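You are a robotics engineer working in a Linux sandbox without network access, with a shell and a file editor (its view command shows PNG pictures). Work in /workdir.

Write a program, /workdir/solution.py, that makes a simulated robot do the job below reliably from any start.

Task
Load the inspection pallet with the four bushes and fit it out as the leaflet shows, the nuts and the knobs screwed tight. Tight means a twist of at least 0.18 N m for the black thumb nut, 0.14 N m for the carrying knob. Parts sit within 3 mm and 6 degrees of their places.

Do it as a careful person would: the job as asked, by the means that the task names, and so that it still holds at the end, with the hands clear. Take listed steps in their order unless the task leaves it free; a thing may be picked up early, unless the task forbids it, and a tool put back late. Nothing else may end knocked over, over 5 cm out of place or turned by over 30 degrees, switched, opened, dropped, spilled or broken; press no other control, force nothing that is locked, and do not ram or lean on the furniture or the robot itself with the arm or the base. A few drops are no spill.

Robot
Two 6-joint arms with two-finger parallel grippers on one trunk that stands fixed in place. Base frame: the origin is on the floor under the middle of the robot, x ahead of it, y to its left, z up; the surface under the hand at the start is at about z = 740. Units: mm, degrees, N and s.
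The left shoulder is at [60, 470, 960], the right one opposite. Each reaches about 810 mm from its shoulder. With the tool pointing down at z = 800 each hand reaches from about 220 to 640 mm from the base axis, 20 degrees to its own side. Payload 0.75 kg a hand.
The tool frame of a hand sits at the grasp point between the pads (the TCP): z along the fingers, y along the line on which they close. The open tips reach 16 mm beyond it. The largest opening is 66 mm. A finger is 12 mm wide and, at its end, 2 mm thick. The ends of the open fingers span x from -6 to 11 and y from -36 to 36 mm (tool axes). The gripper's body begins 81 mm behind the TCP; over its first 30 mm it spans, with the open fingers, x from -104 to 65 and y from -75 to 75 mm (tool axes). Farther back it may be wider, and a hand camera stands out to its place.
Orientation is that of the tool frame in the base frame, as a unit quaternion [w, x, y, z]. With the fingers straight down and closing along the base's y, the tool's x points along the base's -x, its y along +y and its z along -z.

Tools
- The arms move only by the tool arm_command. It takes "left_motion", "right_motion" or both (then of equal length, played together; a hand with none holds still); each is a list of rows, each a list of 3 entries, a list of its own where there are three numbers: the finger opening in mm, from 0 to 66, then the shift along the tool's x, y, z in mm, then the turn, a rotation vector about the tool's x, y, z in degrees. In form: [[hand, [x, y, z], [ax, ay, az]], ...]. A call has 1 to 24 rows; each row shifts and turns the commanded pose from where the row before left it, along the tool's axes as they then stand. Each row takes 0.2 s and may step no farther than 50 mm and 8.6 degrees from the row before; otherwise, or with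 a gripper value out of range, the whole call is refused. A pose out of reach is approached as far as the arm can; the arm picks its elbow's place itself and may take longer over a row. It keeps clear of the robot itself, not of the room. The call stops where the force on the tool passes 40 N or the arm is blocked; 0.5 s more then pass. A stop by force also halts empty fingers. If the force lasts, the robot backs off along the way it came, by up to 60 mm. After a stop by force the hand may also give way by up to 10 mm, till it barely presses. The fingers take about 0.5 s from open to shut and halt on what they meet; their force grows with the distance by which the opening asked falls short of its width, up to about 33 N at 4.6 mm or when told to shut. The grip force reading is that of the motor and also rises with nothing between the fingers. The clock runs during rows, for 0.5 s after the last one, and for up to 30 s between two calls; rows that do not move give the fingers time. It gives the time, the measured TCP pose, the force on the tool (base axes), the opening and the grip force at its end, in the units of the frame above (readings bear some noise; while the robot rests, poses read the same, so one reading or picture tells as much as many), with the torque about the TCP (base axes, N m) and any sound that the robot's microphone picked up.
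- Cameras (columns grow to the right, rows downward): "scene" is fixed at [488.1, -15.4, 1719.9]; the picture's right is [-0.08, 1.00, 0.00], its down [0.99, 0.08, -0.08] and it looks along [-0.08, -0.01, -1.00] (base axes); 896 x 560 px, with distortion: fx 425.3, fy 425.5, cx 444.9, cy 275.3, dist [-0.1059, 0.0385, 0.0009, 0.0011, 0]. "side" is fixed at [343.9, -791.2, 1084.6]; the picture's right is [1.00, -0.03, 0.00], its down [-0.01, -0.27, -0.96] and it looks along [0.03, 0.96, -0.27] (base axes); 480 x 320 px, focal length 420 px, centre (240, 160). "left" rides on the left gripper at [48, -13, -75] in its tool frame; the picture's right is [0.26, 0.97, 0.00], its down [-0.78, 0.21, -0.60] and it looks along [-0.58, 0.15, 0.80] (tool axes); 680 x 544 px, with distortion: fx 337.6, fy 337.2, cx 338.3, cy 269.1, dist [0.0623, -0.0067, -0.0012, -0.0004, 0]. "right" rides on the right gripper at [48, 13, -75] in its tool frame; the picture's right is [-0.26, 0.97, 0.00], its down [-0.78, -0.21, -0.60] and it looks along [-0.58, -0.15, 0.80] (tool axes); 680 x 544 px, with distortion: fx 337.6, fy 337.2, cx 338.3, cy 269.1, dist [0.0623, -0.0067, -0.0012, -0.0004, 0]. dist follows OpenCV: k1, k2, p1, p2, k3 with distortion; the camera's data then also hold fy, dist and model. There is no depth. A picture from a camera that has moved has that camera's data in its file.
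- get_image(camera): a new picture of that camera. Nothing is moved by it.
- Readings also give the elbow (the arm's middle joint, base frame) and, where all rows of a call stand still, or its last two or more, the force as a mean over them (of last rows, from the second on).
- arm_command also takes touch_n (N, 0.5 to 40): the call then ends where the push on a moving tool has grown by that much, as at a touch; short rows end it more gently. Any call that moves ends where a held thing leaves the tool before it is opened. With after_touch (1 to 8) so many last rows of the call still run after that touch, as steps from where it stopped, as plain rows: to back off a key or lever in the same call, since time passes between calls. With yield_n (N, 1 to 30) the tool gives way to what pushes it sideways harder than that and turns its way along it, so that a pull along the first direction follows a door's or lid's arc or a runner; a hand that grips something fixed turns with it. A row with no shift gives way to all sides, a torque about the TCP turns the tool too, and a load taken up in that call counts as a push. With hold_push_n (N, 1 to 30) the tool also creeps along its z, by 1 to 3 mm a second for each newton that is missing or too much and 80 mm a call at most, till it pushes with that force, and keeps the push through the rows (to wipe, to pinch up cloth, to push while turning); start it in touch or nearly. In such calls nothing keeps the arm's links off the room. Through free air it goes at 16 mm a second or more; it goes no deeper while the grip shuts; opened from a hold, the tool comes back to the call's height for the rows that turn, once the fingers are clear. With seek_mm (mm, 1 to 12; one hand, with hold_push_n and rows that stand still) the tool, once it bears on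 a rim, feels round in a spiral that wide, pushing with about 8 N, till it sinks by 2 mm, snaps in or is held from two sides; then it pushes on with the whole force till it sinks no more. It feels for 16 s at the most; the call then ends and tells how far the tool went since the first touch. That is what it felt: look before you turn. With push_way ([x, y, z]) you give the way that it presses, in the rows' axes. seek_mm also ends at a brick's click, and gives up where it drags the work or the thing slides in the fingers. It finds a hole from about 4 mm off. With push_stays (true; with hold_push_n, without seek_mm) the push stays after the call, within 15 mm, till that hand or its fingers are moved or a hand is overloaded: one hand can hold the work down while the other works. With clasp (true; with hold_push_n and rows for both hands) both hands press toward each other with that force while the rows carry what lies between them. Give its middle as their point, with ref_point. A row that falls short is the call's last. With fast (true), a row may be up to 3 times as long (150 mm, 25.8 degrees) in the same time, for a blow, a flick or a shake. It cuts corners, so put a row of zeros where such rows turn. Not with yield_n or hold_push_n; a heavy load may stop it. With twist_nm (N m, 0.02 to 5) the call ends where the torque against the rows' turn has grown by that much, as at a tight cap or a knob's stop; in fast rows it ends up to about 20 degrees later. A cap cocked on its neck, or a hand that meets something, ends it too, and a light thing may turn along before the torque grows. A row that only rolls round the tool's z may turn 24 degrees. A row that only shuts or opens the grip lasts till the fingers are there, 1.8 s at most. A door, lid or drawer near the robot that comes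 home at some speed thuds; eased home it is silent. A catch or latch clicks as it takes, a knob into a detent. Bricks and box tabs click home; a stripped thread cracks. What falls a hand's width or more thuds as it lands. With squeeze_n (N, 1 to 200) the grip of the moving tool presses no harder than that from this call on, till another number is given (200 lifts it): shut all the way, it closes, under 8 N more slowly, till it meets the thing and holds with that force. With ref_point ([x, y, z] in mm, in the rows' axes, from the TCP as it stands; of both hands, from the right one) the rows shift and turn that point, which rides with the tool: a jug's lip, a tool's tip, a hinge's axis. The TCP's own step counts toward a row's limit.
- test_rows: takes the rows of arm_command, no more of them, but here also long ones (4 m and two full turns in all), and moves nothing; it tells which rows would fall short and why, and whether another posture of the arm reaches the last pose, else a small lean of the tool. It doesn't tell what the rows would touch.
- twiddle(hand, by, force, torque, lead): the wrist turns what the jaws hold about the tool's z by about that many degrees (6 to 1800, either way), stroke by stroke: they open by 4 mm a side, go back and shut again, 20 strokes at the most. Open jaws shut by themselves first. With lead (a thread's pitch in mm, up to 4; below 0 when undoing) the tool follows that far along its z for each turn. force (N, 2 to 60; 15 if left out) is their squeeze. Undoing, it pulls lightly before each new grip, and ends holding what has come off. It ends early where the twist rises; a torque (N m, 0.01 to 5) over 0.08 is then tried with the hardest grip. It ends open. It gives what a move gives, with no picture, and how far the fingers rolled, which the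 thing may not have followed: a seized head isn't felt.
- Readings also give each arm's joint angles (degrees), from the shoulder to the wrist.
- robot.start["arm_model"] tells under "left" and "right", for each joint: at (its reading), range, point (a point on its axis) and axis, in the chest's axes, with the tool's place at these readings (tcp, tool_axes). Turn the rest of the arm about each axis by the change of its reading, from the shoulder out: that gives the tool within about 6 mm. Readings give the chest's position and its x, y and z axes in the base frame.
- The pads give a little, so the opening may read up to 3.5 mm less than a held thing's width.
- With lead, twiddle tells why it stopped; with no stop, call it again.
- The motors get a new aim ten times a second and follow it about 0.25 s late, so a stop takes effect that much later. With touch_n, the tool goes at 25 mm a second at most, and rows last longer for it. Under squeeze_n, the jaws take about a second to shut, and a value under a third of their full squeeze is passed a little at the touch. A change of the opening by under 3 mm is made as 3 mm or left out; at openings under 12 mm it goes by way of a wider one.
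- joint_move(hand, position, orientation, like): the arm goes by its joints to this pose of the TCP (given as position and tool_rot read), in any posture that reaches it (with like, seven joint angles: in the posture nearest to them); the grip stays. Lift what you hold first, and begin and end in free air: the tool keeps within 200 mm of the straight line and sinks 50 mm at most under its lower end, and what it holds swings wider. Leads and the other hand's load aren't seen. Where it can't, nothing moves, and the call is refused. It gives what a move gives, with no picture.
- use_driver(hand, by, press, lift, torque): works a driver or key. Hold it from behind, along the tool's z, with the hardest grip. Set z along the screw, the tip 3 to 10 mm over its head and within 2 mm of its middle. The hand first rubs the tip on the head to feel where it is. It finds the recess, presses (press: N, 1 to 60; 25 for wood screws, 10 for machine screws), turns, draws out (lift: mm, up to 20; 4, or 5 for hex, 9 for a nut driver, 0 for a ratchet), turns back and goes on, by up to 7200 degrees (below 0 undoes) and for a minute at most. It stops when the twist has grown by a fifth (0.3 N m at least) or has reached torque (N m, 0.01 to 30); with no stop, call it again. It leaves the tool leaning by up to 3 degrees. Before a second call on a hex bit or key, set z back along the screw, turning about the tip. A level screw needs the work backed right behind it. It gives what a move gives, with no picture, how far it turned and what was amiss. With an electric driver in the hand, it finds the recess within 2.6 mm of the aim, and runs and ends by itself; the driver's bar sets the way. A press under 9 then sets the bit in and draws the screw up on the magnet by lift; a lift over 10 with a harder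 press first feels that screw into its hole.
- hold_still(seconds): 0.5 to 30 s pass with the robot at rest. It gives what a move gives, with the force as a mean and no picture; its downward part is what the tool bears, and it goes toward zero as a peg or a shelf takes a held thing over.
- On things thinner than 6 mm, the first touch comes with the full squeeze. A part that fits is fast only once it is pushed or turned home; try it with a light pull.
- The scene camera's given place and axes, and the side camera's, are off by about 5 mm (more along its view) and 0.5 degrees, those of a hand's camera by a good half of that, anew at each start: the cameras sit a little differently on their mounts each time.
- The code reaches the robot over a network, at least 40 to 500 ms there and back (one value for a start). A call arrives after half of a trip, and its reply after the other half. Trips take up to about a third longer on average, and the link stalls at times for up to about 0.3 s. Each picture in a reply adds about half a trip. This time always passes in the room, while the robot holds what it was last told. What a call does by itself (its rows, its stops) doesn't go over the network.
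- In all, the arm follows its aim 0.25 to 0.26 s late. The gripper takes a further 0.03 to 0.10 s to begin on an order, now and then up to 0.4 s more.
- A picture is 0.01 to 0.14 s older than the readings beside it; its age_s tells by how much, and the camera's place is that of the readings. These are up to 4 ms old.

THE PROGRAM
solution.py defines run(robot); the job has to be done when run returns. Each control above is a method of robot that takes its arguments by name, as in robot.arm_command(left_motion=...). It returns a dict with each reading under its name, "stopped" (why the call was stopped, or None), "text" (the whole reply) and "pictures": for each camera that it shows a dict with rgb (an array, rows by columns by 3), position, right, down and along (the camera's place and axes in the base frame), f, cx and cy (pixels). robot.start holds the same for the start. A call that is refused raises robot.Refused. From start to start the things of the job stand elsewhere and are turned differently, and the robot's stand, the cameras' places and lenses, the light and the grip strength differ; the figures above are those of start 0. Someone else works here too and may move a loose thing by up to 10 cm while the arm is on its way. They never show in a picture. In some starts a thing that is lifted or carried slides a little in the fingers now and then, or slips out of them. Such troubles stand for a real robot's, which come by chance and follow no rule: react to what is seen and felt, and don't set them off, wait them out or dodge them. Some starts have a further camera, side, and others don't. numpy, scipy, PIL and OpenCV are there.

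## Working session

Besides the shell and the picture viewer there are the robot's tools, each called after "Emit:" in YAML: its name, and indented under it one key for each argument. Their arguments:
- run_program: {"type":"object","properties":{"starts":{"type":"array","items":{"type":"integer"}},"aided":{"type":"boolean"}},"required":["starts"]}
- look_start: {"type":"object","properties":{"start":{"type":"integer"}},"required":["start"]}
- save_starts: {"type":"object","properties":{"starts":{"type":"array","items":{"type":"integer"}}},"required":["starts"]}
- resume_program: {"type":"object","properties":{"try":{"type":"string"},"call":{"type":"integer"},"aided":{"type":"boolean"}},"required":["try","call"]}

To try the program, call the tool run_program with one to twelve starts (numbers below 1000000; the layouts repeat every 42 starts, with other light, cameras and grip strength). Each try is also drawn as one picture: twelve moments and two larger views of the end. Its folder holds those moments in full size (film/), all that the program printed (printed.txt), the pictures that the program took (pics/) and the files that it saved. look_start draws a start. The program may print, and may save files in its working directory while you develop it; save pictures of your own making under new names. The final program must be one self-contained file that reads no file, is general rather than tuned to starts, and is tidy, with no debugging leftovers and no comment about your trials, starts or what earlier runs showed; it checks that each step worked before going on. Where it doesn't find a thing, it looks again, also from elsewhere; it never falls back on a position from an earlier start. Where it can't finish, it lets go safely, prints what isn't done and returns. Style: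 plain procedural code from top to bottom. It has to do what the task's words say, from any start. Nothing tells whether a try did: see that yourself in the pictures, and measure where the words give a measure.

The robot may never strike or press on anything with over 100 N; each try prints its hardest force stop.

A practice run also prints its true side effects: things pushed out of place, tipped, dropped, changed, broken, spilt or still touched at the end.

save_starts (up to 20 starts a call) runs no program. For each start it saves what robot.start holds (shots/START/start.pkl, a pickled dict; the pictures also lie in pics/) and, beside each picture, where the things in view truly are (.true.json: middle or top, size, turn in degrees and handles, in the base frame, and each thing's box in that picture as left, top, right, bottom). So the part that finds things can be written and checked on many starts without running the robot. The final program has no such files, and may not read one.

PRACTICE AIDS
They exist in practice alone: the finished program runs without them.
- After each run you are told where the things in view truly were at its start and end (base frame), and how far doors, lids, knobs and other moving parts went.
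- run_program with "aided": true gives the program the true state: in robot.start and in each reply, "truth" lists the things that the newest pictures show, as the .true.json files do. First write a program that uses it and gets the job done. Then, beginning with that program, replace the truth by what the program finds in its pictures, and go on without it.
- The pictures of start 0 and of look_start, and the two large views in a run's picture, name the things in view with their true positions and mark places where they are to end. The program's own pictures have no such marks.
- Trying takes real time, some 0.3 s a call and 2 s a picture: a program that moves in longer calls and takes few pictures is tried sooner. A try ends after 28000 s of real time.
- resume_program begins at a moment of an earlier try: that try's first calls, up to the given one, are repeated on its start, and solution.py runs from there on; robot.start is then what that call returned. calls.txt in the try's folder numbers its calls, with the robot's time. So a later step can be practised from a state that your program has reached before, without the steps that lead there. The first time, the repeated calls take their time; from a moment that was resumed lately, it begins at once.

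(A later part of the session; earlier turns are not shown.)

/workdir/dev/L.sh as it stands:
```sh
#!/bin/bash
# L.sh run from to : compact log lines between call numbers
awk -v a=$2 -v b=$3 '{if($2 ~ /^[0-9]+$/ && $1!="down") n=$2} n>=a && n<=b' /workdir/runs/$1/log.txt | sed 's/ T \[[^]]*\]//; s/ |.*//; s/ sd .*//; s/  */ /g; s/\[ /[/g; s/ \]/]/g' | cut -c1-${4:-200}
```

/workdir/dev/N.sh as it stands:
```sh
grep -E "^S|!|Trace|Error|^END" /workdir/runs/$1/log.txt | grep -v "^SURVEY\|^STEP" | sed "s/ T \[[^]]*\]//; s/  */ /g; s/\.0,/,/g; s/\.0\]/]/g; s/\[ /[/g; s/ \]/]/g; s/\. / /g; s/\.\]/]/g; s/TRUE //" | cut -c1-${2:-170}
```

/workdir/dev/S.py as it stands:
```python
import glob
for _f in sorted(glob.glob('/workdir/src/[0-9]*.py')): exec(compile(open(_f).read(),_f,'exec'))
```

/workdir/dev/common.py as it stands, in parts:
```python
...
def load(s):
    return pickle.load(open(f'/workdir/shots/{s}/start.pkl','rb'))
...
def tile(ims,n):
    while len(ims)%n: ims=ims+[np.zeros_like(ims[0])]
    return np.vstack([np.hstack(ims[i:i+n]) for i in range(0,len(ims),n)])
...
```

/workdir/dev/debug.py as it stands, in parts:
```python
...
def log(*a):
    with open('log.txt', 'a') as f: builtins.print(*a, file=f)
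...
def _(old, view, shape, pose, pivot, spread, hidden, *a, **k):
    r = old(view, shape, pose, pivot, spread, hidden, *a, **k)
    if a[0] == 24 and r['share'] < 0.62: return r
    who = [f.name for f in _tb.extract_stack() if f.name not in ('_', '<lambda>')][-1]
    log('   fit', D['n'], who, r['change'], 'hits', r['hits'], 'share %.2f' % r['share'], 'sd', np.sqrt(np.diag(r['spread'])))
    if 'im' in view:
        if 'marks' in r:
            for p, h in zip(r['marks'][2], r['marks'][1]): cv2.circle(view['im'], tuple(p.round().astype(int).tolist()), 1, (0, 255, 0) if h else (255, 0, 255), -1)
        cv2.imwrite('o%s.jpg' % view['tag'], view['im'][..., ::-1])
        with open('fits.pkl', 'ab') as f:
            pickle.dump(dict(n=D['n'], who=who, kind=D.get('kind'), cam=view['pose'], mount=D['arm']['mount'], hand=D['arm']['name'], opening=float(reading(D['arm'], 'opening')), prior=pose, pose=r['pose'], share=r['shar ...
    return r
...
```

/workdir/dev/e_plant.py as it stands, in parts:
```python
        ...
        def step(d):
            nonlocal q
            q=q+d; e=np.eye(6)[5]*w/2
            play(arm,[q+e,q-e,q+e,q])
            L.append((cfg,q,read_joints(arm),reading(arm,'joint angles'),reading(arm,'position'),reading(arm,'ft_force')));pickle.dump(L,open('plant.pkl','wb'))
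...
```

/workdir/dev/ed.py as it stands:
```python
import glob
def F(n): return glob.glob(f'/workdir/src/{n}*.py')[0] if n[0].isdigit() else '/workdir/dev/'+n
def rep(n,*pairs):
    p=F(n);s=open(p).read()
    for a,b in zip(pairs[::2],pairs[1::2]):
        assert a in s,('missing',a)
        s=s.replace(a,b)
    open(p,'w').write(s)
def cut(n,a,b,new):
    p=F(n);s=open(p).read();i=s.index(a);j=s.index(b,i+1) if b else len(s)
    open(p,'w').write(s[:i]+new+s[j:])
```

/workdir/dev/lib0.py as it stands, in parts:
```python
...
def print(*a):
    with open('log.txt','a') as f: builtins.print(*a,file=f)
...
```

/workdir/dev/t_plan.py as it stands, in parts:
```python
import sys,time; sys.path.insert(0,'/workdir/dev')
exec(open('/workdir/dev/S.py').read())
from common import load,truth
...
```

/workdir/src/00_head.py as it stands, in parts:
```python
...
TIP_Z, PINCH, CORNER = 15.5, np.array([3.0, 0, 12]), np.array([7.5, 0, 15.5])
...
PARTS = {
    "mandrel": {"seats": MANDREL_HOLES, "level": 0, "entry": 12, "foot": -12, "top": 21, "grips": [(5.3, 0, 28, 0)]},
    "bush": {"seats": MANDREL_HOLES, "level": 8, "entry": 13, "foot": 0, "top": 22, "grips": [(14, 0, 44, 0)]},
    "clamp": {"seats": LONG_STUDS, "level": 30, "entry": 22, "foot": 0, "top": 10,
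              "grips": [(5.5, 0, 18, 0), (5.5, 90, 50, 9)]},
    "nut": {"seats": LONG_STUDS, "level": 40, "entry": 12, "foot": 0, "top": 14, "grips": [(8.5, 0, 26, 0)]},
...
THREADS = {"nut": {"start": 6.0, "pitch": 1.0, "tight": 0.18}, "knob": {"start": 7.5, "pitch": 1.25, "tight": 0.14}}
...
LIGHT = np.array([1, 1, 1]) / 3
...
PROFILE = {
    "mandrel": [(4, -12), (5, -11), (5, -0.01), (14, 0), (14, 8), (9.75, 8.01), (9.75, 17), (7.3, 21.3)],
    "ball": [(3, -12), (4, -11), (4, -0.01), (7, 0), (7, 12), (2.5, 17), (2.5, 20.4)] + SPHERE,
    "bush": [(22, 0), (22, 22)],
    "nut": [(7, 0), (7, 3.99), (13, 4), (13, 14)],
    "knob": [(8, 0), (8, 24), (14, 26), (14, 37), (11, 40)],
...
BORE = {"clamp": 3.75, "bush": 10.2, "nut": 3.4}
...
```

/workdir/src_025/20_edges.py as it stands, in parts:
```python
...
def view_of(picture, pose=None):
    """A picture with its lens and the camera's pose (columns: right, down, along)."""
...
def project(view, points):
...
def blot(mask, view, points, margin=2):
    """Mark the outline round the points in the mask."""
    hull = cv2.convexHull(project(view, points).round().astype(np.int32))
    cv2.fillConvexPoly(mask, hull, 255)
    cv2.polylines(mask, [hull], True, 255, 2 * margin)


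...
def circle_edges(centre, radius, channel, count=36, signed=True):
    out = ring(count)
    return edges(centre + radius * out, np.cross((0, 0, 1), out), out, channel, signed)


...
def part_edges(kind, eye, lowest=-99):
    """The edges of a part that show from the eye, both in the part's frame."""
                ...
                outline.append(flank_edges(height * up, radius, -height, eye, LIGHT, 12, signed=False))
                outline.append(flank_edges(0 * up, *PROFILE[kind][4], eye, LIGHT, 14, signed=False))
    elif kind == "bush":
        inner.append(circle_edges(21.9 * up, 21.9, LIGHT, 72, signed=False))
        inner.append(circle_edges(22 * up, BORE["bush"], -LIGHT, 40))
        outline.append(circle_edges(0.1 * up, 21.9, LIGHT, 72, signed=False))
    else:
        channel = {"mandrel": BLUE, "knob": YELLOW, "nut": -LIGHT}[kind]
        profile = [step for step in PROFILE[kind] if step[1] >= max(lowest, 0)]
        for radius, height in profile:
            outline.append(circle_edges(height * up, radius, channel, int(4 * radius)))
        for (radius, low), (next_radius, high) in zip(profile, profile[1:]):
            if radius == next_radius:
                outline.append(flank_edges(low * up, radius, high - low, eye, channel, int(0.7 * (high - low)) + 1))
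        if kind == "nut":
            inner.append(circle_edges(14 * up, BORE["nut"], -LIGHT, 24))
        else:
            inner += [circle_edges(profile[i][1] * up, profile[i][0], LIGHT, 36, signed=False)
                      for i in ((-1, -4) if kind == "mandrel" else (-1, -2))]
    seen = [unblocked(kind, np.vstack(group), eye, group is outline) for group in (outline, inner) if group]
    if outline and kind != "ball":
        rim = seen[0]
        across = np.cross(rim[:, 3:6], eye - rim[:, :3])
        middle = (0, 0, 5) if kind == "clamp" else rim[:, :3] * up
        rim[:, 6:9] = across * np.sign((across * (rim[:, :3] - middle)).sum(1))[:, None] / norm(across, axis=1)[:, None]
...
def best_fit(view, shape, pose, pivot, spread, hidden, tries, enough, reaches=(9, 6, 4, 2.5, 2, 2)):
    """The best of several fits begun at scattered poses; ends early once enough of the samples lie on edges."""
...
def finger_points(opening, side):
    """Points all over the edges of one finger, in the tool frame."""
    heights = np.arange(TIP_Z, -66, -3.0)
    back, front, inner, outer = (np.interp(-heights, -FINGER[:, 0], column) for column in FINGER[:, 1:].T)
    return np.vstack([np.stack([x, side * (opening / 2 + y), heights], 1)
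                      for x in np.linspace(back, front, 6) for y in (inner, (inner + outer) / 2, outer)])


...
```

```bash
cd /workdir; for s in 4 22 16 35 29; do echo == $s; grep -B12 "TROUBLE.*nut is not where it was put" runs/025_start$s/log.txt | grep "fit.*track_part\|TROUB" | sed 's/ sd .*//; s/  */ /g' | cut -c1-150; done; echo; for s in 0 10 15 19 28; do grep -B3 "S done.*nut" runs/025_start$s/log.txt | grep "fit.*track_part" | sed 's/ sd .*//; s/  */ /g'; done
```

```text
== 4
 fit 453 track_part [ 0.36 -0.78 0.35 0.01 0. -0. ] hits 18 share 0.19
 fit 455 track_part [ 0.32 -2.54 0.39 0. -0. 0. ] hits 22 share 0.23
 fit 457 track_part [10.72 2.61 -0.31 -0.05 0.01 -0. ] hits 32 share 0.33
S TROUBLE 457 the nut is not where it was put
 fit 561 track_part [ 0.36 0.06 -0.06 -0.01 0.02 -0. ] hits 17 share 0.18
 fit 563 track_part [ 5.31 3.45 0.4 -0.01 -0.01 -0. ] hits 24 share 0.25
 fit 565 track_part [ 7.07 3.13 0.19 -0.03 -0.01 -0. ] hits 26 share 0.27
S TROUBLE 565 the nut is not where it was put
== 22
 fit 375 track_part [ 0.45 -0.26 -1.23 -0.03 0.13 0. ] hits 57 share 0.58
 fit 377 track_part [ 0.83 -0.27 -2.11 -0.01 0.03 -0. ] hits 53 share 0.54
 fit 379 track_part [ 0.58 -0.29 -1.81 -0. 0.04 0. ] hits 55 share 0.56
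S TROUBLE 379 the nut is not where it was put
== 16
 fit 668 track_part [ 0.68 0.2 -1.35 0.01 0.08 0. ] hits 57 share 0.59
 fit 670 track_part [ 0.34 -0.04 -0.95 -0.04 0.04 0. ] hits 59 share 0.60
 fit 672 track_part [ 0.25 -0.01 -1.12 0.02 0.04 0. ] hits 58 share 0.59
S TROUBLE 672 the nut is not where it was put
== 35
 fit 673 track_part [ 0.02 -0.11 -0.66 -0.02 0.06 -0. ] hits 44 share 0.46
 fit 675 track_part [-0.02 -0.19 -0.61 -0.06 0.04 -0. ] hits 52 share 0.54
 fit 677 track_part [-0.3 -0.35 0.34 -0.02 -0.01 -0. ] hits 41 share 0.43
S TROUBLE 677 the nut is not where it was put
== 29
 fit 1578 track_part [-0.51 -0.08 -0.27 -0.02 0.07 0. ] hits 53 share 0.55
 fit 1580 track_part [-0.27 0.02 -0.24 -0.02 0.01 -0. ] hits 45 share 0.47
 fit 1582 track_part [-0.29 -0. -0.27 -0.02 0.04 -0. ] hits 46 share 0.47
S TROUBLE 1582 the nut is not where it was put

 fit 375 track_part [ 0.26 -0.41 -0.77 -0.07 0.01 0. ] hits 61 share 0.62
 fit 649 track_part [-0.03 0.09 -0.79 -0.04 0.13 -0. ] hits 65 share 0.68
 fit 388 track_part [-0.08 -0.27 -0.58 -0.07 0.11 -0. ] hits 62 share 0.64
 fit 647 track_part [ 0.43 0.08 -1.55 -0.05 0.11 0. ] hits 66 share 0.69
 fit 449 track_part [-0.86 -0.07 0.53 -0.01 0.09 0. ] hits 64 share 0.66
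 fit 610 track_part [-0.66 0. -0.08 -0. 0.11 0. ] hits 71 share 0.72
 fit 412 track_part [ 0.11 1.03 1.17 -0.05 -0.02 0. ] hits 64 share 0.66
 fit 652 track_part [-0.03 0.18 -0.46 0.16 -0.09 0. ] hits 64 share 0.66
 fit 412 track_part [ 0.19 -0.09 -0.93 -0.03 -0.05 0. ] hits 61 share 0.64
 fit 573 track_part [-0.35 0.11 -0.21 0.03 0.08 -0. ] hits 71 share 0.72
```

```bash
cd /workdir; cat > dev/crop.py <<'E'
import sys,cv2,numpy as np
sys.path.insert(0,'/workdir/dev')
from common import tile
n,sc=int(sys.argv[1]),float(sys.argv[2]); x0,y0,x1,y1=map(int,sys.argv[3].split(','))
ims=[]
for f in sys.argv[4:]:
    im=cv2.imread('/workdir/runs/'+f)
    if im is None: print('no',f); continue
    im=cv2.resize(im[y0:y1,x0:x1],None,fx=sc,fy=sc,interpolation=cv2.INTER_CUBIC if sc>1 else cv2.INTER_AREA); cv2.putText(im,f[9:],(3,14),0,.5,(0,255,255),1); ims.append(im)
cv2.imwrite('/workdir/v/m.png',tile(ims,n))
E
python3 dev/crop.py 4 1.3 190,90,490,370 025_start4/o0453.jpg 025_start4/o0561.jpg 025_start22/o0375.jpg 025_start16/o0668.jpg 025_start35/o0673.jpg 025_start29/o1578.jpg 025_start0/o0375.jpg 025_start28/o0573.jpg; bash dev/N.sh 025_start4 200 | sed 's/ F \[[^]]*\]//' | sed -n '/nut/,$p' | head -24 | cut -c1-150
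```

```text
SPLAN 425 nut 26 right cost 15 lean 8 take 33 put 50 [442 -218 740] 0 -> [42 0 40] 0 0.5s
S put 446 nut [0 0 0] above 9.8 [1 -3.3 12] yaw -38 tilt 2 cl -89 pal 578 -122 -99
S stroke 447 None None 13 tw 0.03 [-2.5 -0.8 10.2] g 24.8/30 [1.2 -4.3 12] yaw -51 tilt 2 cl -89 pal 578 -122 -99
S stroke 448 None None 26 tw 0.02 [-2.8 -0.9 9.9] g 24.8/30 [1.2 -4.3 12] yaw -64 tilt 2 cl -89 pal 578 -122 -99
S stroke 449 None None 39 tw 0.04 [-4.4 -1.6 10.1] g 24.8/30 [1.4 -5.3 12] yaw -77 tilt 2 cl -89 pal 578 -122 -99
S TROUBLE 457 the nut is not where it was put
S sees [([588, -444, 740], 1.4)] [([554, -164, 814], 90)]
SPLAN 468 nut 26 right cost 15 lean 8 take 3 put 50 [588 -444 740] 0 -> [42 0 40] 0 0.2s
S TROUBLE 473 the nut is not where it was
S sees [([588, -443, 740], 2.2)] [([554, -164, 814], 90)]
SPLAN 486 nut 26 right cost 15 lean 8 take 3 put 50 [588 -443 740] 0 -> [42 0 40] 0 0.3s
S TROUBLE 492 the nut is not where it was
S sees [([587, -444, 740], 3.4)] [([554, -164, 814], 90)]
SPLAN 505 nut 26 right cost 15 lean 8 take 3 put 50 [587 -444 740] 0 -> [42 0 40] 0 0.3s
S TROUBLE 511 the nut is not where it was
S sees [] [([554, -164, 814], 90)]
SPLAN 524 nut 26 right cost 23 lean 12 take -91 put 50 [373 -420 740] 0 -> [42 0 40] 0 0.5s
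S put 554 nut [0 0 0] above 10.2 [5.5 -18.8 -4] yaw -54 tilt 57 cl -87 pal 578 -122 -99
S stroke 555 None None 53 tw 0.07 [4.3 1 10.3] g 25.0/30 [4.5 -19 -5] yaw -48 tilt 57 cl -87 pal 578 -122 -99
S stroke 556 None None 66 tw -0.03 [4.8 0.2 10.3] g 25.0/30 [3.6 -19.1 -6] yaw -42 tilt 56 cl -87 pal 578 -122 -99
S stroke 557 None None 79 tw 0.05 [4.1 -0.9 10.4] g 25.0/30 [2.7 -20.3 -6] yaw -37 tilt 58 cl -87 pal 578 -122 -99
S TROUBLE 565 the nut is not where it was put
S sees [] [([557, -164, 811], 27)]
S TROUBLE 578 no loose nut is seen
```

View /workdir/v/m.png

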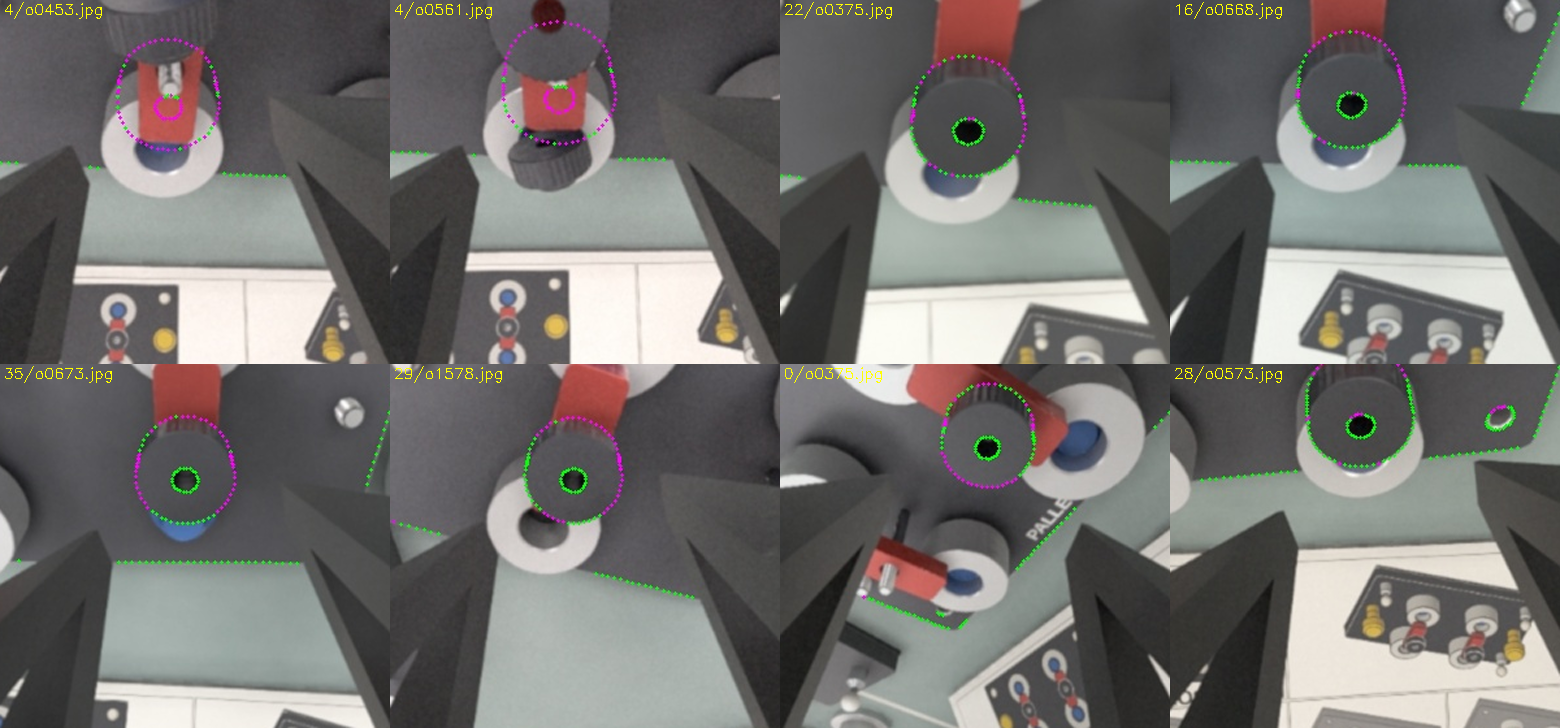

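```bash
cd /workdir; bash dev/L.sh 025_start4 433 446 150; for k in mandrel bush clamp nut knob ball; do echo -n "$k: "; grep -h "^S put.*$k" runs/025_*/log.txt | sed 's/.*above \([-0-9.]*\).*/\1/' | sort -n | tr '\n' ' '; echo; done; python3 dev/crop.py 4 1.0 130,90,560,420 025_start4/o0436.jpg 025_start4/o0438.jpg 025_start4/o0446.jpg 025_start4/o0554.jpg
```

```text
 go 433 r [439.7 -216.2 747.9] miss [-2.07 -0.65 -1.4] rot 0.2 F [-0.5 -0.9 -1.] g 39.9/0
 go 434 r [439.7 -216.2 747.9] miss [-0.21 0.16 -0.23] rot 0.0 F [-2. -1.8 -1.2] g 39.9/0
 grip 435 0 F [-2.3 -1.5 -0.3] g 24.8/30
 go 436 r [440.3 -216.5 770.3] miss [-0.45 -0.66 -3.08] rot 0.6 F [0. 0. -1.2] g 24.8/30
 go 437 r [440.8 -215.9 872.7] miss [-0.27 0.08 -2.41] rot 0.7 F [0. -0.8 -1.1] g 24.8/30
 go 438 r [567.9 -173.2 854.4] miss [1.12 1.3 1.97] rot 0.3 F [-6.5 -3.5 -2.] g 24.8/30
 fit 439 track_held [-0.89 -0.21 0.56 0.29 0.5 -0.05] hits 58 share 0.91
 held nut grip pt [2.63 -0.21 13.43] axis [-9.1 0.03] on pallet [42.86 -0.26 81.61] tilt 0.8
 fit 439 track_pallet [-0.17 0.14 -0.21 -0.04 0.04 0.03] hits 65 share 1.00
 pallet True moved [0.18 0.13 0.17 0.03 0.05 -0.03] point [43.04 -0.13 81.78]
 go 440 r [567.8 -173.5 823.] miss [1.98 0.46 6.55] rot 0.7 F [-3.6 -1. -2.5] g 24.8/30
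 fit 441 track_held [-0.32 -0.22 0.75 0.5 0.64 -0.07] hits 54 share 0.84
 held nut grip pt [2.32 -0.44 14.17] axis [-9.75 0.53] on pallet [42.66 -1.45 54.76] tilt 1.4
 fit 441 track_pallet [-0.1 -0.16 -0.04 -0. 0.01 0.02] hits 71 share 1.00
 pallet True moved [-0.18 0.05 0.04 0.01 0. -0.02] point [42.49 -1.4 54.8]
 go 442 r [567.7 -173.6 818.] miss [1.9 0.06 4.53] rot 0.7 F [-4.3 -2.5 -2.5] g 24.8/30
 go 443 r [567.7 -173.6 816.] miss [0.5 -0.28 0.65] rot 0.1 F [7.3 3.7 -0.6] g 24.8/30
 push 444 r [567.7 -173.6 811.4] miss [2.38 0.84 0.71] rot 0.3 F [-3.9 -2.9 -2.2] g 24.8/30
 down 3.0 [566.12 -174. 810.59] F [5.6 3.4 5.9] g 24.8/30
 fit 446 track_held [0.01 -0.02 -0.06 0.38 0.24 -0.06] hits 56 share 0.88
 held nut grip pt [2.34 -0.48 14.11] axis [-9.99 0.91] on pallet [42.82 -1.46 49.65] tilt 0.4
 fit 446 track_pallet [0.08 -0.04 -0.14 -0.01 0.01 -0.02] hits 69 share 1.00
 pallet True moved [-0.01 -0.08 0.13 0.01 0.01 0.02] point [42.8 -1.54 49.78]
S put 446 nut [0. 0. 0.] above 9.8 TRUE [1. -3.3 12.] yaw -38 tilt 2 cl -89 pal 578 -122 -99
mandrel: -3.9 -1.7 -1.0 -0.7 -0.6 -0.4 -0.4 -0.4 -0.4 -0.3 -0.3 -0.3 -0.2 -0.2 -0.1 -0.1 -0.1 -0.1 -0.0 0.0 0.0 0.0 0.0 0.1 0.1 0.1 0.2 0.2 0.2 0.2 0.2 0.2 0.3 0.3 0.3 0.4 0.4 0.4 0.4 0.5 0.5 0.6 0.6 1.4 2.2 11.7 11.9 34.8 
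bush: -8.8 -8.8 -8.5 -8.5 -8.4 -8.4 -8.4 -8.3 -8.2 -8.2 -8.1 -8.1 -8.0 -7.9 -7.7 -7.6 -7.6 -7.4 -7.1 -7.0 -6.8 -6.7 -6.6 -6.3 -4.6 -4.5 -4.5 -4.2 -4.2 -1.1 -1.1 -0.9 -0.8 -0.7 -0.7 -0.6 -0.6 -0.5 -0.4 -0.4 -0.4 -0.4 -0.4 -0.4 -0.3 -0.3 -0.3 -0.2 -0.2 -0.2 -0.2 -0.2 -0.1 -0.0 0.0 0.2 0.2 0.2 0.4 0.4 0.4 0.5 0.5 0.6 0.6 0.6 0.7 0.8 0.9 1.3 2.3 3.6 5.4 
clamp: -1.2 -1.0 -0.9 -0.5 -0.5 -0.4 -0.4 -0.3 -0.3 -0.2 -0.1 0.1 0.1 0.1 0.3 0.4 0.5 0.5 0.6 0.6 0.7 1.3 1.3 1.5 1.9 18.7 19.8 20.0 21.8 22.6 22.7 22.8 23.0 
nut: 3.5 3.5 3.8 3.9 3.9 4.0 4.1 4.1 4.2 4.3 4.4 4.4 4.5 4.5 4.6 4.6 5.0 9.8 10.2 10.2 
knob: -2.2 -0.8 6.5 6.7 7.0 7.0 7.0 7.1 7.2 7.3 7.3 7.3 7.3 7.4 7.5 7.5 7.5 7.6 7.8 7.9 8.6 9.2 9.7 11.8 56.7 
ball: -1.8 -1.6 -1.5 -1.2 -1.2 -1.1 -1.0 -0.9 -0.8 -0.8 -0.7 -0.6 -0.6 -0.6 -0.4 -0.4 -0.3 -0.2 -0.2 -0.2 -0.2 -0.1 -0.1 -0.0 -0.0 0.0 0.0 0.7 0.8 
no 025_start4/o0436.jpg
no 025_start4/o0438.jpg[ WARN:0@0.011] global loadsave.cpp:275 findDecoder imread_('/workdir/runs/025_start4/o0436.jpg'): can't open/read file: check file path/integrity
[ WARN:0@0.011] global loadsave.cpp:275 findDecoder imread_('/workdir/runs/025_start4/o0438.jpg'): can't open/read file: check file path/integrity
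```

View /workdir/v/m.png

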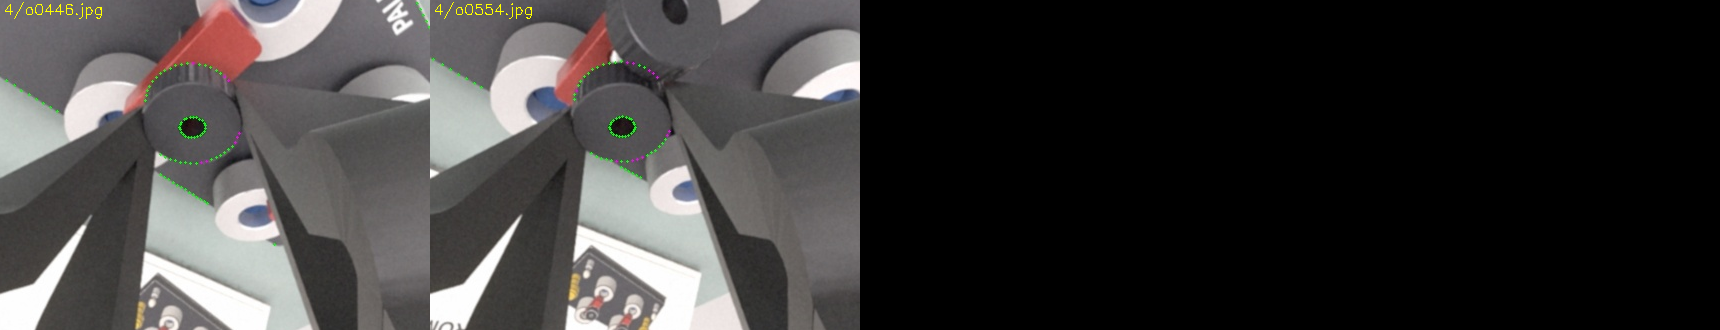

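```bash
cd /workdir; cat > dev/F.py <<'E'
import sys,time,json,os,pickle; sys.path.insert(0,'/workdir/dev')
exec(open('/workdir/dev/S.py').read())
from common import load,truth,tile
np.set_printoptions(suppress=True,precision=2,linewidth=200)
def recs(run,name='fits.pkl'):
    out=[]
    with open(f'/workdir/runs/{run}/{name}','rb') as f:
        while True:
            try: out.append(dict(pickle.load(f),run=run))
            except EOFError: return out
def pic(f):
    p=json.load(open(f[:-4]+'.json')); p['rgb']=cv2.imread(f)[...,::-1].copy(); return p
def view_for(r):
    v=view_of(pic('/workdir/runs/%s/pics/%03d_%s.png'%(r['run'],r['n'],r['hand'])),r['mount'])
    for side in (1,-1):
        points=finger_points(r['opening'],side); blot(v['hidden'],v,points[points[:,2]>-31],3); blot(v['hidden'],v,points[points[:,2]<-28],3)
    v['pose']=r['cam']; return v
def marked(v,fit,half=70,scale=3,tag=''):
    im=cv2.resize((255*(v['rgb']/255)**.7).astype(np.uint8),None,fx=scale,fy=scale,interpolation=cv2.INTER_CUBIC)
    c=project(v,fit['pose'][:3,3])
    if 'marks' in fit:
        c=fit['marks'][2].mean(0)
        for p,h in zip(fit['marks'][2],fit['marks'][1]): cv2.circle(im,tuple(((p+.5)*scale-.5).round().astype(int).tolist()),1,(0,255,0) if h else (255,0,255),-1)
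    im=cv2.getRectSubPix(im,(2*half*scale,)*2,tuple((c*scale).tolist())); cv2.putText(im,tag,(3,14),0,.5,(255,255,0),1); return im
def show(ims,n): cv2.imwrite('/workdir/v/m.png',tile(ims,n)[...,::-1])
E
cat > /tmp/t3.py <<'E'
exec(open('/workdir/dev/F.py').read())
R=[r for s in (0,10,15,19,28,22,16) for r in recs('025_start%d'%s) if r['kind']=='nut' and r['who']=='track_part' and r['prior'][2,3]>795]
print(len(R), np.percentile([r['share'] for r in R],[0,5,25,50,75,100]))
R=[r for r in R[::5] if os.path.exists('/workdir/runs/%s/pics/%03d_%s.png'%(r['run'],r['n'],r['hand']))]; V=[view_for(r) for r in R]; print(len(R))
for rad,bore in ((13,3.4),(12.8,3.4),(12.7,3.4),(12.7,3.3),(12.6,3.3)):
    PROFILE['nut']=[(7,0),(7,3.99),(rad,4),(rad,14)]; BORE['nut']=bore; E=[];ims=[]
    for r,v in zip(R,V):
        f=best_fit(v,lambda e:part_edges('nut',e,0),r['prior'],r['prior'][:3,3],np.diag([4,4,4,.1,.1,.1])**2,v['hidden'],6,.85)
        w=(r['prior']-v['pose'])[:3,3]*(1,1,0); w/=norm(w)
        E.append([f['change'][:3]@w,f['change'][2],f['share']]); ims.append(marked(v,f,60))
    print(rad,bore,np.median(E,0),np.std(E,0))
show(ims[::6][:8],4)
E
python3 /tmp/t3.py; ls runs/025_start10/pics | wc -l
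```

```text
253 [0.14 0.5  0.59 0.68 0.74 0.85]
2
13 3.4 [-2.04  3.99  0.38] [1.01 3.18 0.05]
12.8 3.4 [-2.64  4.84  0.39] [1.05 3.29 0.05]
12.7 3.4 [-2.57  3.88  0.51] [0.74 4.68 0.08]
12.7 3.3 [-2.66  4.08  0.52] [0.82 4.65 0.11]
12.6 3.3 [-3.04  4.61  0.53] [0.9  4.67 0.12]
432
```

View /workdir/v/m.png

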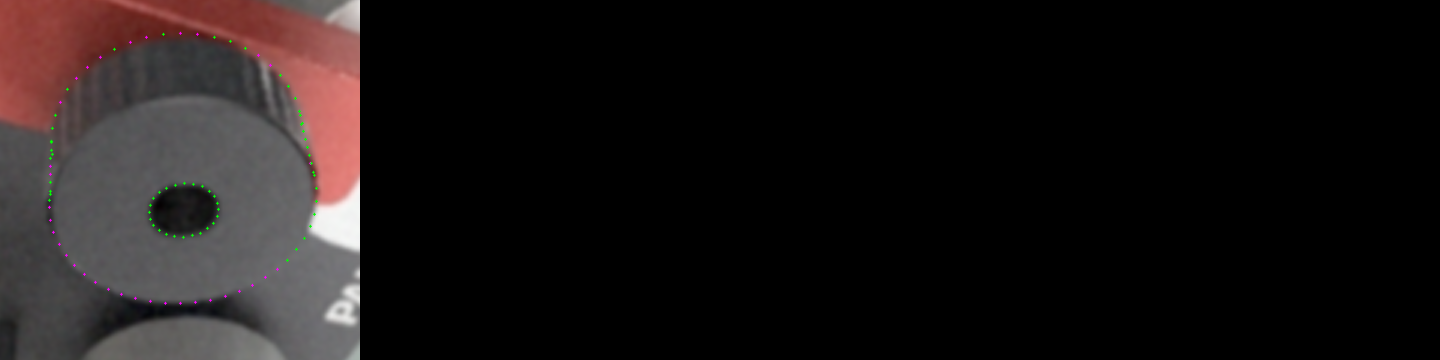

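```bash
cd /workdir; ls runs/025_start10/pics | grep png | sort -n | sed -n '1,14p;100,104p' | tr '\n' ' '; grep "fit" runs/025_start10/log.txt | awk '{print $2}' | uniq | sed -n '1,12p' | tr '\n' ' '; head -12 runs/025_start10/calls.txt | cut -c1-60
```

```text
000_left.png 000_right.png 000_scene.png 000_side.png 008_scene.png 012_left.png 015_left.png 023_right.png 026_right.png 030_right.png 033_right.png 044_right.png 046_right.png 059_right.png 680_right.png 682_right.png 690_right.png 692_right.png 700_right.png 0 9 11 17 19 22 24 32 34 44 46 55 1 1.1 s joint_move
2 6.4 s arm_command
3 7.5 s joint_move
4 13.3 s arm_command
5 14.5 s arm_command
6 15.0 s get_image
7 22.9 s arm_command
8 24.9 s arm_command
9 25.3 s get_image
10 29.1 s arm_command
11 29.5 s get_image
12 31.5 s arm_command
```

```bash
cd /workdir; python3 - <<'E'
import sys; sys.path.insert(0,'/workdir/dev')
from ed import *
rep('F.py',"def view_for(r):\n    v=view_of(pic('/workdir/runs/%s/pics/%03d_%s.png'%(r['run'],r['n'],r['hand'])),r['mount'])",'''_IDX={}
def file_for(r):
    run=r['run']; c=f'/workdir/runs/{run}/index.json'
    if run not in _IDX and not os.path.exists(c):
        th=lambda im:cv2.resize(im.astype(np.float32),(34,27),interpolation=cv2.INTER_AREA).ravel()
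        P=[f for f in glob.glob(f'/workdir/runs/{run}/pics/*.png') if 'left' in f or 'right' in f]; A=np.array([th(255*(cv2.imread(f)/255)**.7-.5) for f in P])
        O=sorted(glob.glob(f'/workdir/runs/{run}/o*.jpg')); B=np.array([th(cv2.imread(f)) for f in O]); out={}
        for f,a in zip(P,A):
            d=np.median(np.abs(B-a),1)
            if d.min()<.3: out[int(O[d.argmin()][-8:-4])]=f
        json.dump(out,open(c,'w'))
    if run not in _IDX: _IDX[run]=json.load(open(c))
    return _IDX[run].get(str(r['n']))
def view_for(r):
    v=view_of(pic(file_for(r)),r['mount'])''')
E
sed -i "s|R=\[r for r in R\[::5\].*\]; V=|R=[r for r in R if file_for(r)]; print(len(R)); R=R[::len(R)//50+1]; V=|" /tmp/t3.py; python3 /tmp/t3.py;  ls runs/025_start10/o*.jpg | wc -l; python3 -c "
import json;d=json.load(open('/workdir/runs/025_start10/index.json'));print(len(d),sorted(map(int,d))[::8])"
```

```text
253 [0.14 0.5  0.59 0.68 0.74 0.85]
252
42
13 3.4 [-0.19 -0.68  0.67] [1.4  1.22 0.12]
12.8 3.4 [-1.04  0.17  0.67] [1.36 1.24 0.12]
12.7 3.4 [-1.46  0.6   0.64] [1.3  1.19 0.13]
12.7 3.3 [-1.53  0.7   0.66] [1.25 1.15 0.12]
12.6 3.3 [-1.89  1.16  0.64] [1.25 1.22 0.13]
211
208 [9, 44, 89, 129, 170, 226, 267, 320, 365, 428, 534, 598, 647, 717, 804, 880, 929, 980, 1052, 1096, 1161, 1247, 1331, 1378, 1416, 1461]
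```

View /workdir/v/m.png

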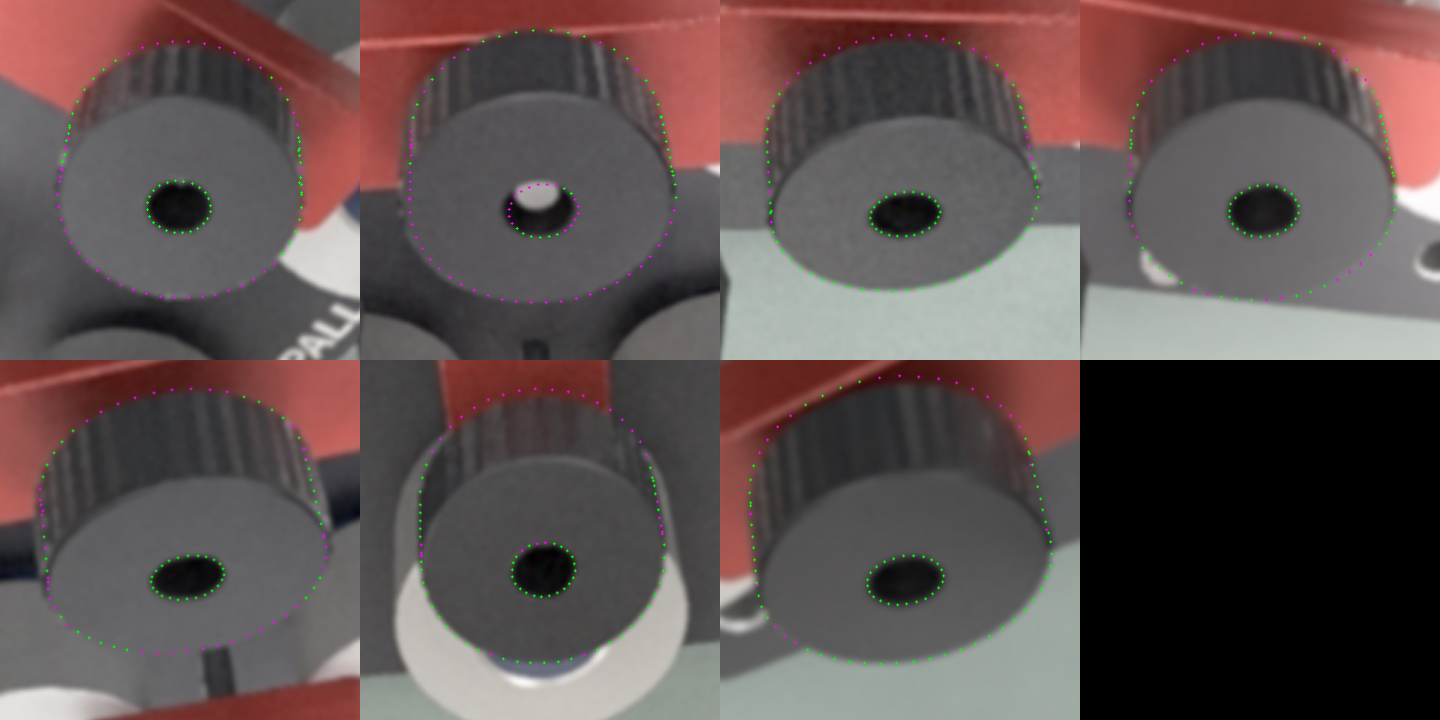

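```bash
cd /workdir; python3 - <<'E'
import sys; sys.path.insert(0,'/workdir/dev')
from ed import *
rep('20','''        profile = [step for step in PROFILE[kind] if step[1] >= max(lowest, 0)]
        for radius, height in profile:
            outline.append(circle_edges(height * up, radius, channel, int(4 * radius)))
''','''        profile, signed = [step for step in PROFILE[kind] if step[1] >= max(lowest, 0)], kind != "nut"
        for radius, height in profile:
            outline.append(circle_edges(height * up, radius, channel, int(4 * radius), signed))
''','int(0.7 * (high - low)) + 1))','int(0.7 * (high - low)) + 1, signed))',
'''            inner.append(circle_edges(14 * up, BORE["nut"], -LIGHT, 24))
''','''            radius, height = profile[-1]
            face = circle_edges(height * up, radius, LIGHT, 60)
            inner += [circle_edges(height * up, BORE["nut"], -LIGHT, 24), face[face[:, 6:9] @ eye > 0.3 * norm(eye[:2])]]
''')
E
cat > /tmp/t3.py <<'E'
exec(open('/workdir/dev/F.py').read())
A=[r for s in (0,10,15,19,28,22,16,35,29) for r in recs('025_start%d'%s) if r['kind']=='nut' and file_for(r)]
R=[r for r in A if r['who']=='track_part' and r['prior'][2,3]>795][::8]; V=[view_for(r) for r in R]
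H=[]
for s in (0,10,15,19,28,22,16,35,29):
    for l in open('/workdir/runs/025_start%d/log.txt'%s):
        w=l.split()
        if l.startswith('S put') and w[3]=='nut' and float(w[w.index('above')+1])<6:
            q=[r for r in A if r['run'].endswith('t%d'%s) and r['n']==int(w[2])]
            if not q: continue
            h=[r for r in q if r['who']=='track_held'][-1]; p=[r for r in q if r['who']=='track_pallet'][-1]
            H.append((h,view_for(h),inv(p['pose'])@p['cam']@inv(p['mount'])))
print(len(R),len(H))
for rad,c,c2,bore in eval(sys.argv[1]):
    PROFILE['nut']=[(7,0),(7,3.99),(rad-c2,4),(rad,4+c2),(rad,14-c),(rad-c,14)]; BORE['nut']=bore; E=[];ims=[];G=[]
    for r,v in zip(R,V):
        f=best_fit(v,lambda e:part_edges('nut',e,0),r['prior'],r['prior'][:3,3],np.diag([4,4,4,.1,.1,.1])**2,v['hidden'],6,.85)
        w=(r['prior']-v['pose'])[:3,3]*(1,1,0); w/=norm(w)
        E.append([f['change'][:3]@w,f['change'][2],f['share']]); ims.append(marked(v,f,60))
    for h,v,T in H:
        pose=h['pose']
        for _ in range(2):
            f=best_fit(v,lambda e:part_edges('nut',e),pose,PINCH,np.diag([1.2,.5,1.2,1,1.5,1])**2,v['hidden'],6,.85); pose=f['pose']
        p=(T@pose)[:3,3]; d=p-(42*np.sign(p[0]),0,46); w=-T[:3,0]*(1,1,0); w/=norm(w)
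        G.append([d@w,np.cross(w,d)[2],d[2],f['share']]); ims.append(marked(v,f,60))
    print(rad,c,c2,bore,np.median(E,0),np.std(E,0),'held',np.median(G,0),np.std(G,0))
show(ims[::6][:8],4)
E
python3 /tmp/t3.py "[(13,.01,.01,3.4),(13,.8,.8,3.4),(13,1,1,3.4)]" & python3 /tmp/t3.py "[(12.8,.5,.8,3.4),(12.9,.8,.8,3.3),(12.8,.8,.8,3.3)]"; wait
```

```text
33 17
13 0.01 0.01 3.4 [ 0.63 -1.44  0.75] [1.52 1.48 0.09] held [ 1.41 -0.15 -2.02  0.87] [0.49 0.24 0.48 0.06]
13 0.8 0.8 3.4 [-1.1   0.9   0.78] [0.72 0.51 0.12] held [ 0.21 -0.03 -0.09  0.77] [0.46 0.21 0.42 0.06]
13 1 1 3.4 [-1.55  1.34  0.72] [0.79 0.57 0.11] held [-0.07  0.04  0.34  0.75] [0.58 0.22 0.47 0.06]
33 17
12.8 0.5 0.8 3.4 [-1.55  1.38  0.81] [0.75 0.49 0.13] held [-0.25  0.15  0.51  0.81] [0.54 0.24 0.54 0.06]
12.9 0.8 0.8 3.3 [-1.56  1.44  0.78] [0.74 0.54 0.12] held [-0.17  0.05  0.46  0.78] [0.42 0.22 0.43 0.06]
12.8 0.8 0.8 3.3 [-2.02  1.94  0.78] [1.02 0.57 0.12] held [-0.44  0.11  0.78  0.78] [0.43 0.25 0.49 0.06]
```

```bash
cd /workdir; python3 /tmp/t3.py "[(13,.5,.8,3.4),(13,.6,.6,3.35),(13,.6,1,3.35)]" & cat > /tmp/t4.py <<'E'
exec(open('/workdir/dev/F.py').read())
G={k:[] for k in PARTS}
for s in (0,10,15,19,28,22,16,4):
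    A=recs('025_start%d'%s)
    for l in open('/workdir/runs/025_start%d/log.txt'%s):
        w=l.split()
        if l.startswith('S put'):
            k=w[3]; ab=float(w[w.index('above')+1]); rest=THREADS.get(k,{'start':0})['start']
            q=[r for r in A if r['n']==int(w[2])]
            h=[r for r in q if r['who']=='track_held'][-1]; p=[r for r in q if r['who']=='track_pallet'][-1]
            T=inv(p['pose'])@p['cam']@inv(p['mount']); x=(T@h['pose'])[:3,3]
            d=min([x-(a,b,PARTS[k]['level']+rest) for a,b in PARTS[k]['seats']],key=norm); u=-T[:3,0]*(1,1,0); u/=norm(u)
            if norm(d)<5: G[k].append([d@u,np.cross(u,d)[2],d[2],h['share']])
            elif 'TRUE' in l: print(s,' '.join(w[2:-4]),'meas',d)
for k in G: print(k,len(G[k]),np.median(G[k],0),np.std(G[k],0))
E
python3 /tmp/t4.py; wait
```

```text
10 44 mandrel [0. 0. 0.] above 11.7 TRUE [-2.8 2. 11. ] yaw -112 tilt 2 meas [-2.54  3.22 11.44]
15 254 bush [0. 0. 0.] above -0.6 TRUE [ 0.7 -1. 0. ] yaw 163 tilt 0 meas [ -47.24 -157.71  -29.77]
15 318 clamp [0. 0. 0.] above 21.8 TRUE [-2.8 3.6 22. ] yaw -180 tilt 1 meas [-1.98  3.76 21.69]
15 364 clamp [0. 0. 0.] above 1.9 TRUE [1. 0.7 0. ] yaw 1 tilt 3 meas [ -96.13 -142.61  -49.69]
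19 75 mandrel [0. 0. 0.] above 11.9 TRUE [ 3. 4. 11.] yaw -136 tilt 2 meas [ 3.12  4.51 11.88]
22 308 clamp [0. 0. 0.] above -0.5 TRUE [0.1 0.7 0. ] yaw 0 tilt 1 meas [ 0.58  5.2  -0.51]
16 361 clamp [0. 0. 0.] above 0.6 TRUE [1.5 0.5 0. ] yaw 170 tilt 2 meas [-109.71 -201.86  -50.11]
4 230 bush [0. 0. 0.] above 0.9 TRUE [0.2 1. 0. ] yaw 148 tilt 2 meas [ -60.79 -143.6   -29.09]
4 293 bush [0. 0. 0.] above 1.3 TRUE [-0.4 0.1 0. ] yaw -121 tilt 1 meas [ -58.38 -146.91  -27.96]
4 357 clamp [0. 0. 0.] above -0.3 TRUE [0.4 0.6 0. ] yaw 1 tilt 1 meas [ 1.03  5.21 -1.97]
4 388 clamp [0. 0. 0.] above 20.0 TRUE [-2.7 1. 22. ] yaw -179 tilt 1 meas [-2.39  3.82 20.24]
4 403 clamp [0. 0. 0.] above 19.8 TRUE [-0.1 -2.6 22. ] yaw -180 tilt 1 meas [ 0.82  0.86 19.97]
4 554 nut [0. 0. 0.] above 10.2 TRUE [ 5.5 -18.8 -4. ] yaw -54 tilt 57 cl -87 meas [-2.65  3.91  4.44]
mandrel 33 [ 0.22 -0.11 -0.03  0.8 ] [0.66 0.26 0.27 0.1 ]
bush 32 [ 0.18  0.32 -0.2   0.74] [0.71 0.42 0.51 0.04]
clamp 15 [ 0.4   0.06 -0.    0.78] [0.42 0.5  0.61 0.06]
nut 15 [ 1.15 -0.04 -1.87  0.79] [1.01 0.46 1.86 0.13]
knob 19 [ 0.02 -0.58 -0.03  0.85] [1.12 0.91 0.99 0.06]
ball 28 [ 0.27 -0.12 -0.5   0.71] [0.64 0.4  0.59 0.12]
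33 17
13 0.5 0.8 3.4 [-0.66  0.38  0.82] [0.71 0.42 0.13] held [ 0.22 -0.03 -0.3   0.83] [0.48 0.19 0.47 0.06]
13 0.6 0.6 3.35 [-0.75  0.54  0.83] [1.32 1.34 0.1 ] held [ 0.26 -0.08 -0.32  0.84] [0.33 0.2  0.41 0.06]
13 0.6 1 3.35 [-0.96  0.73  0.82] [0.73 0.41 0.12] held [ 0.04 -0.04  0.07  0.83] [0.53 0.2  0.43 0.05]
```

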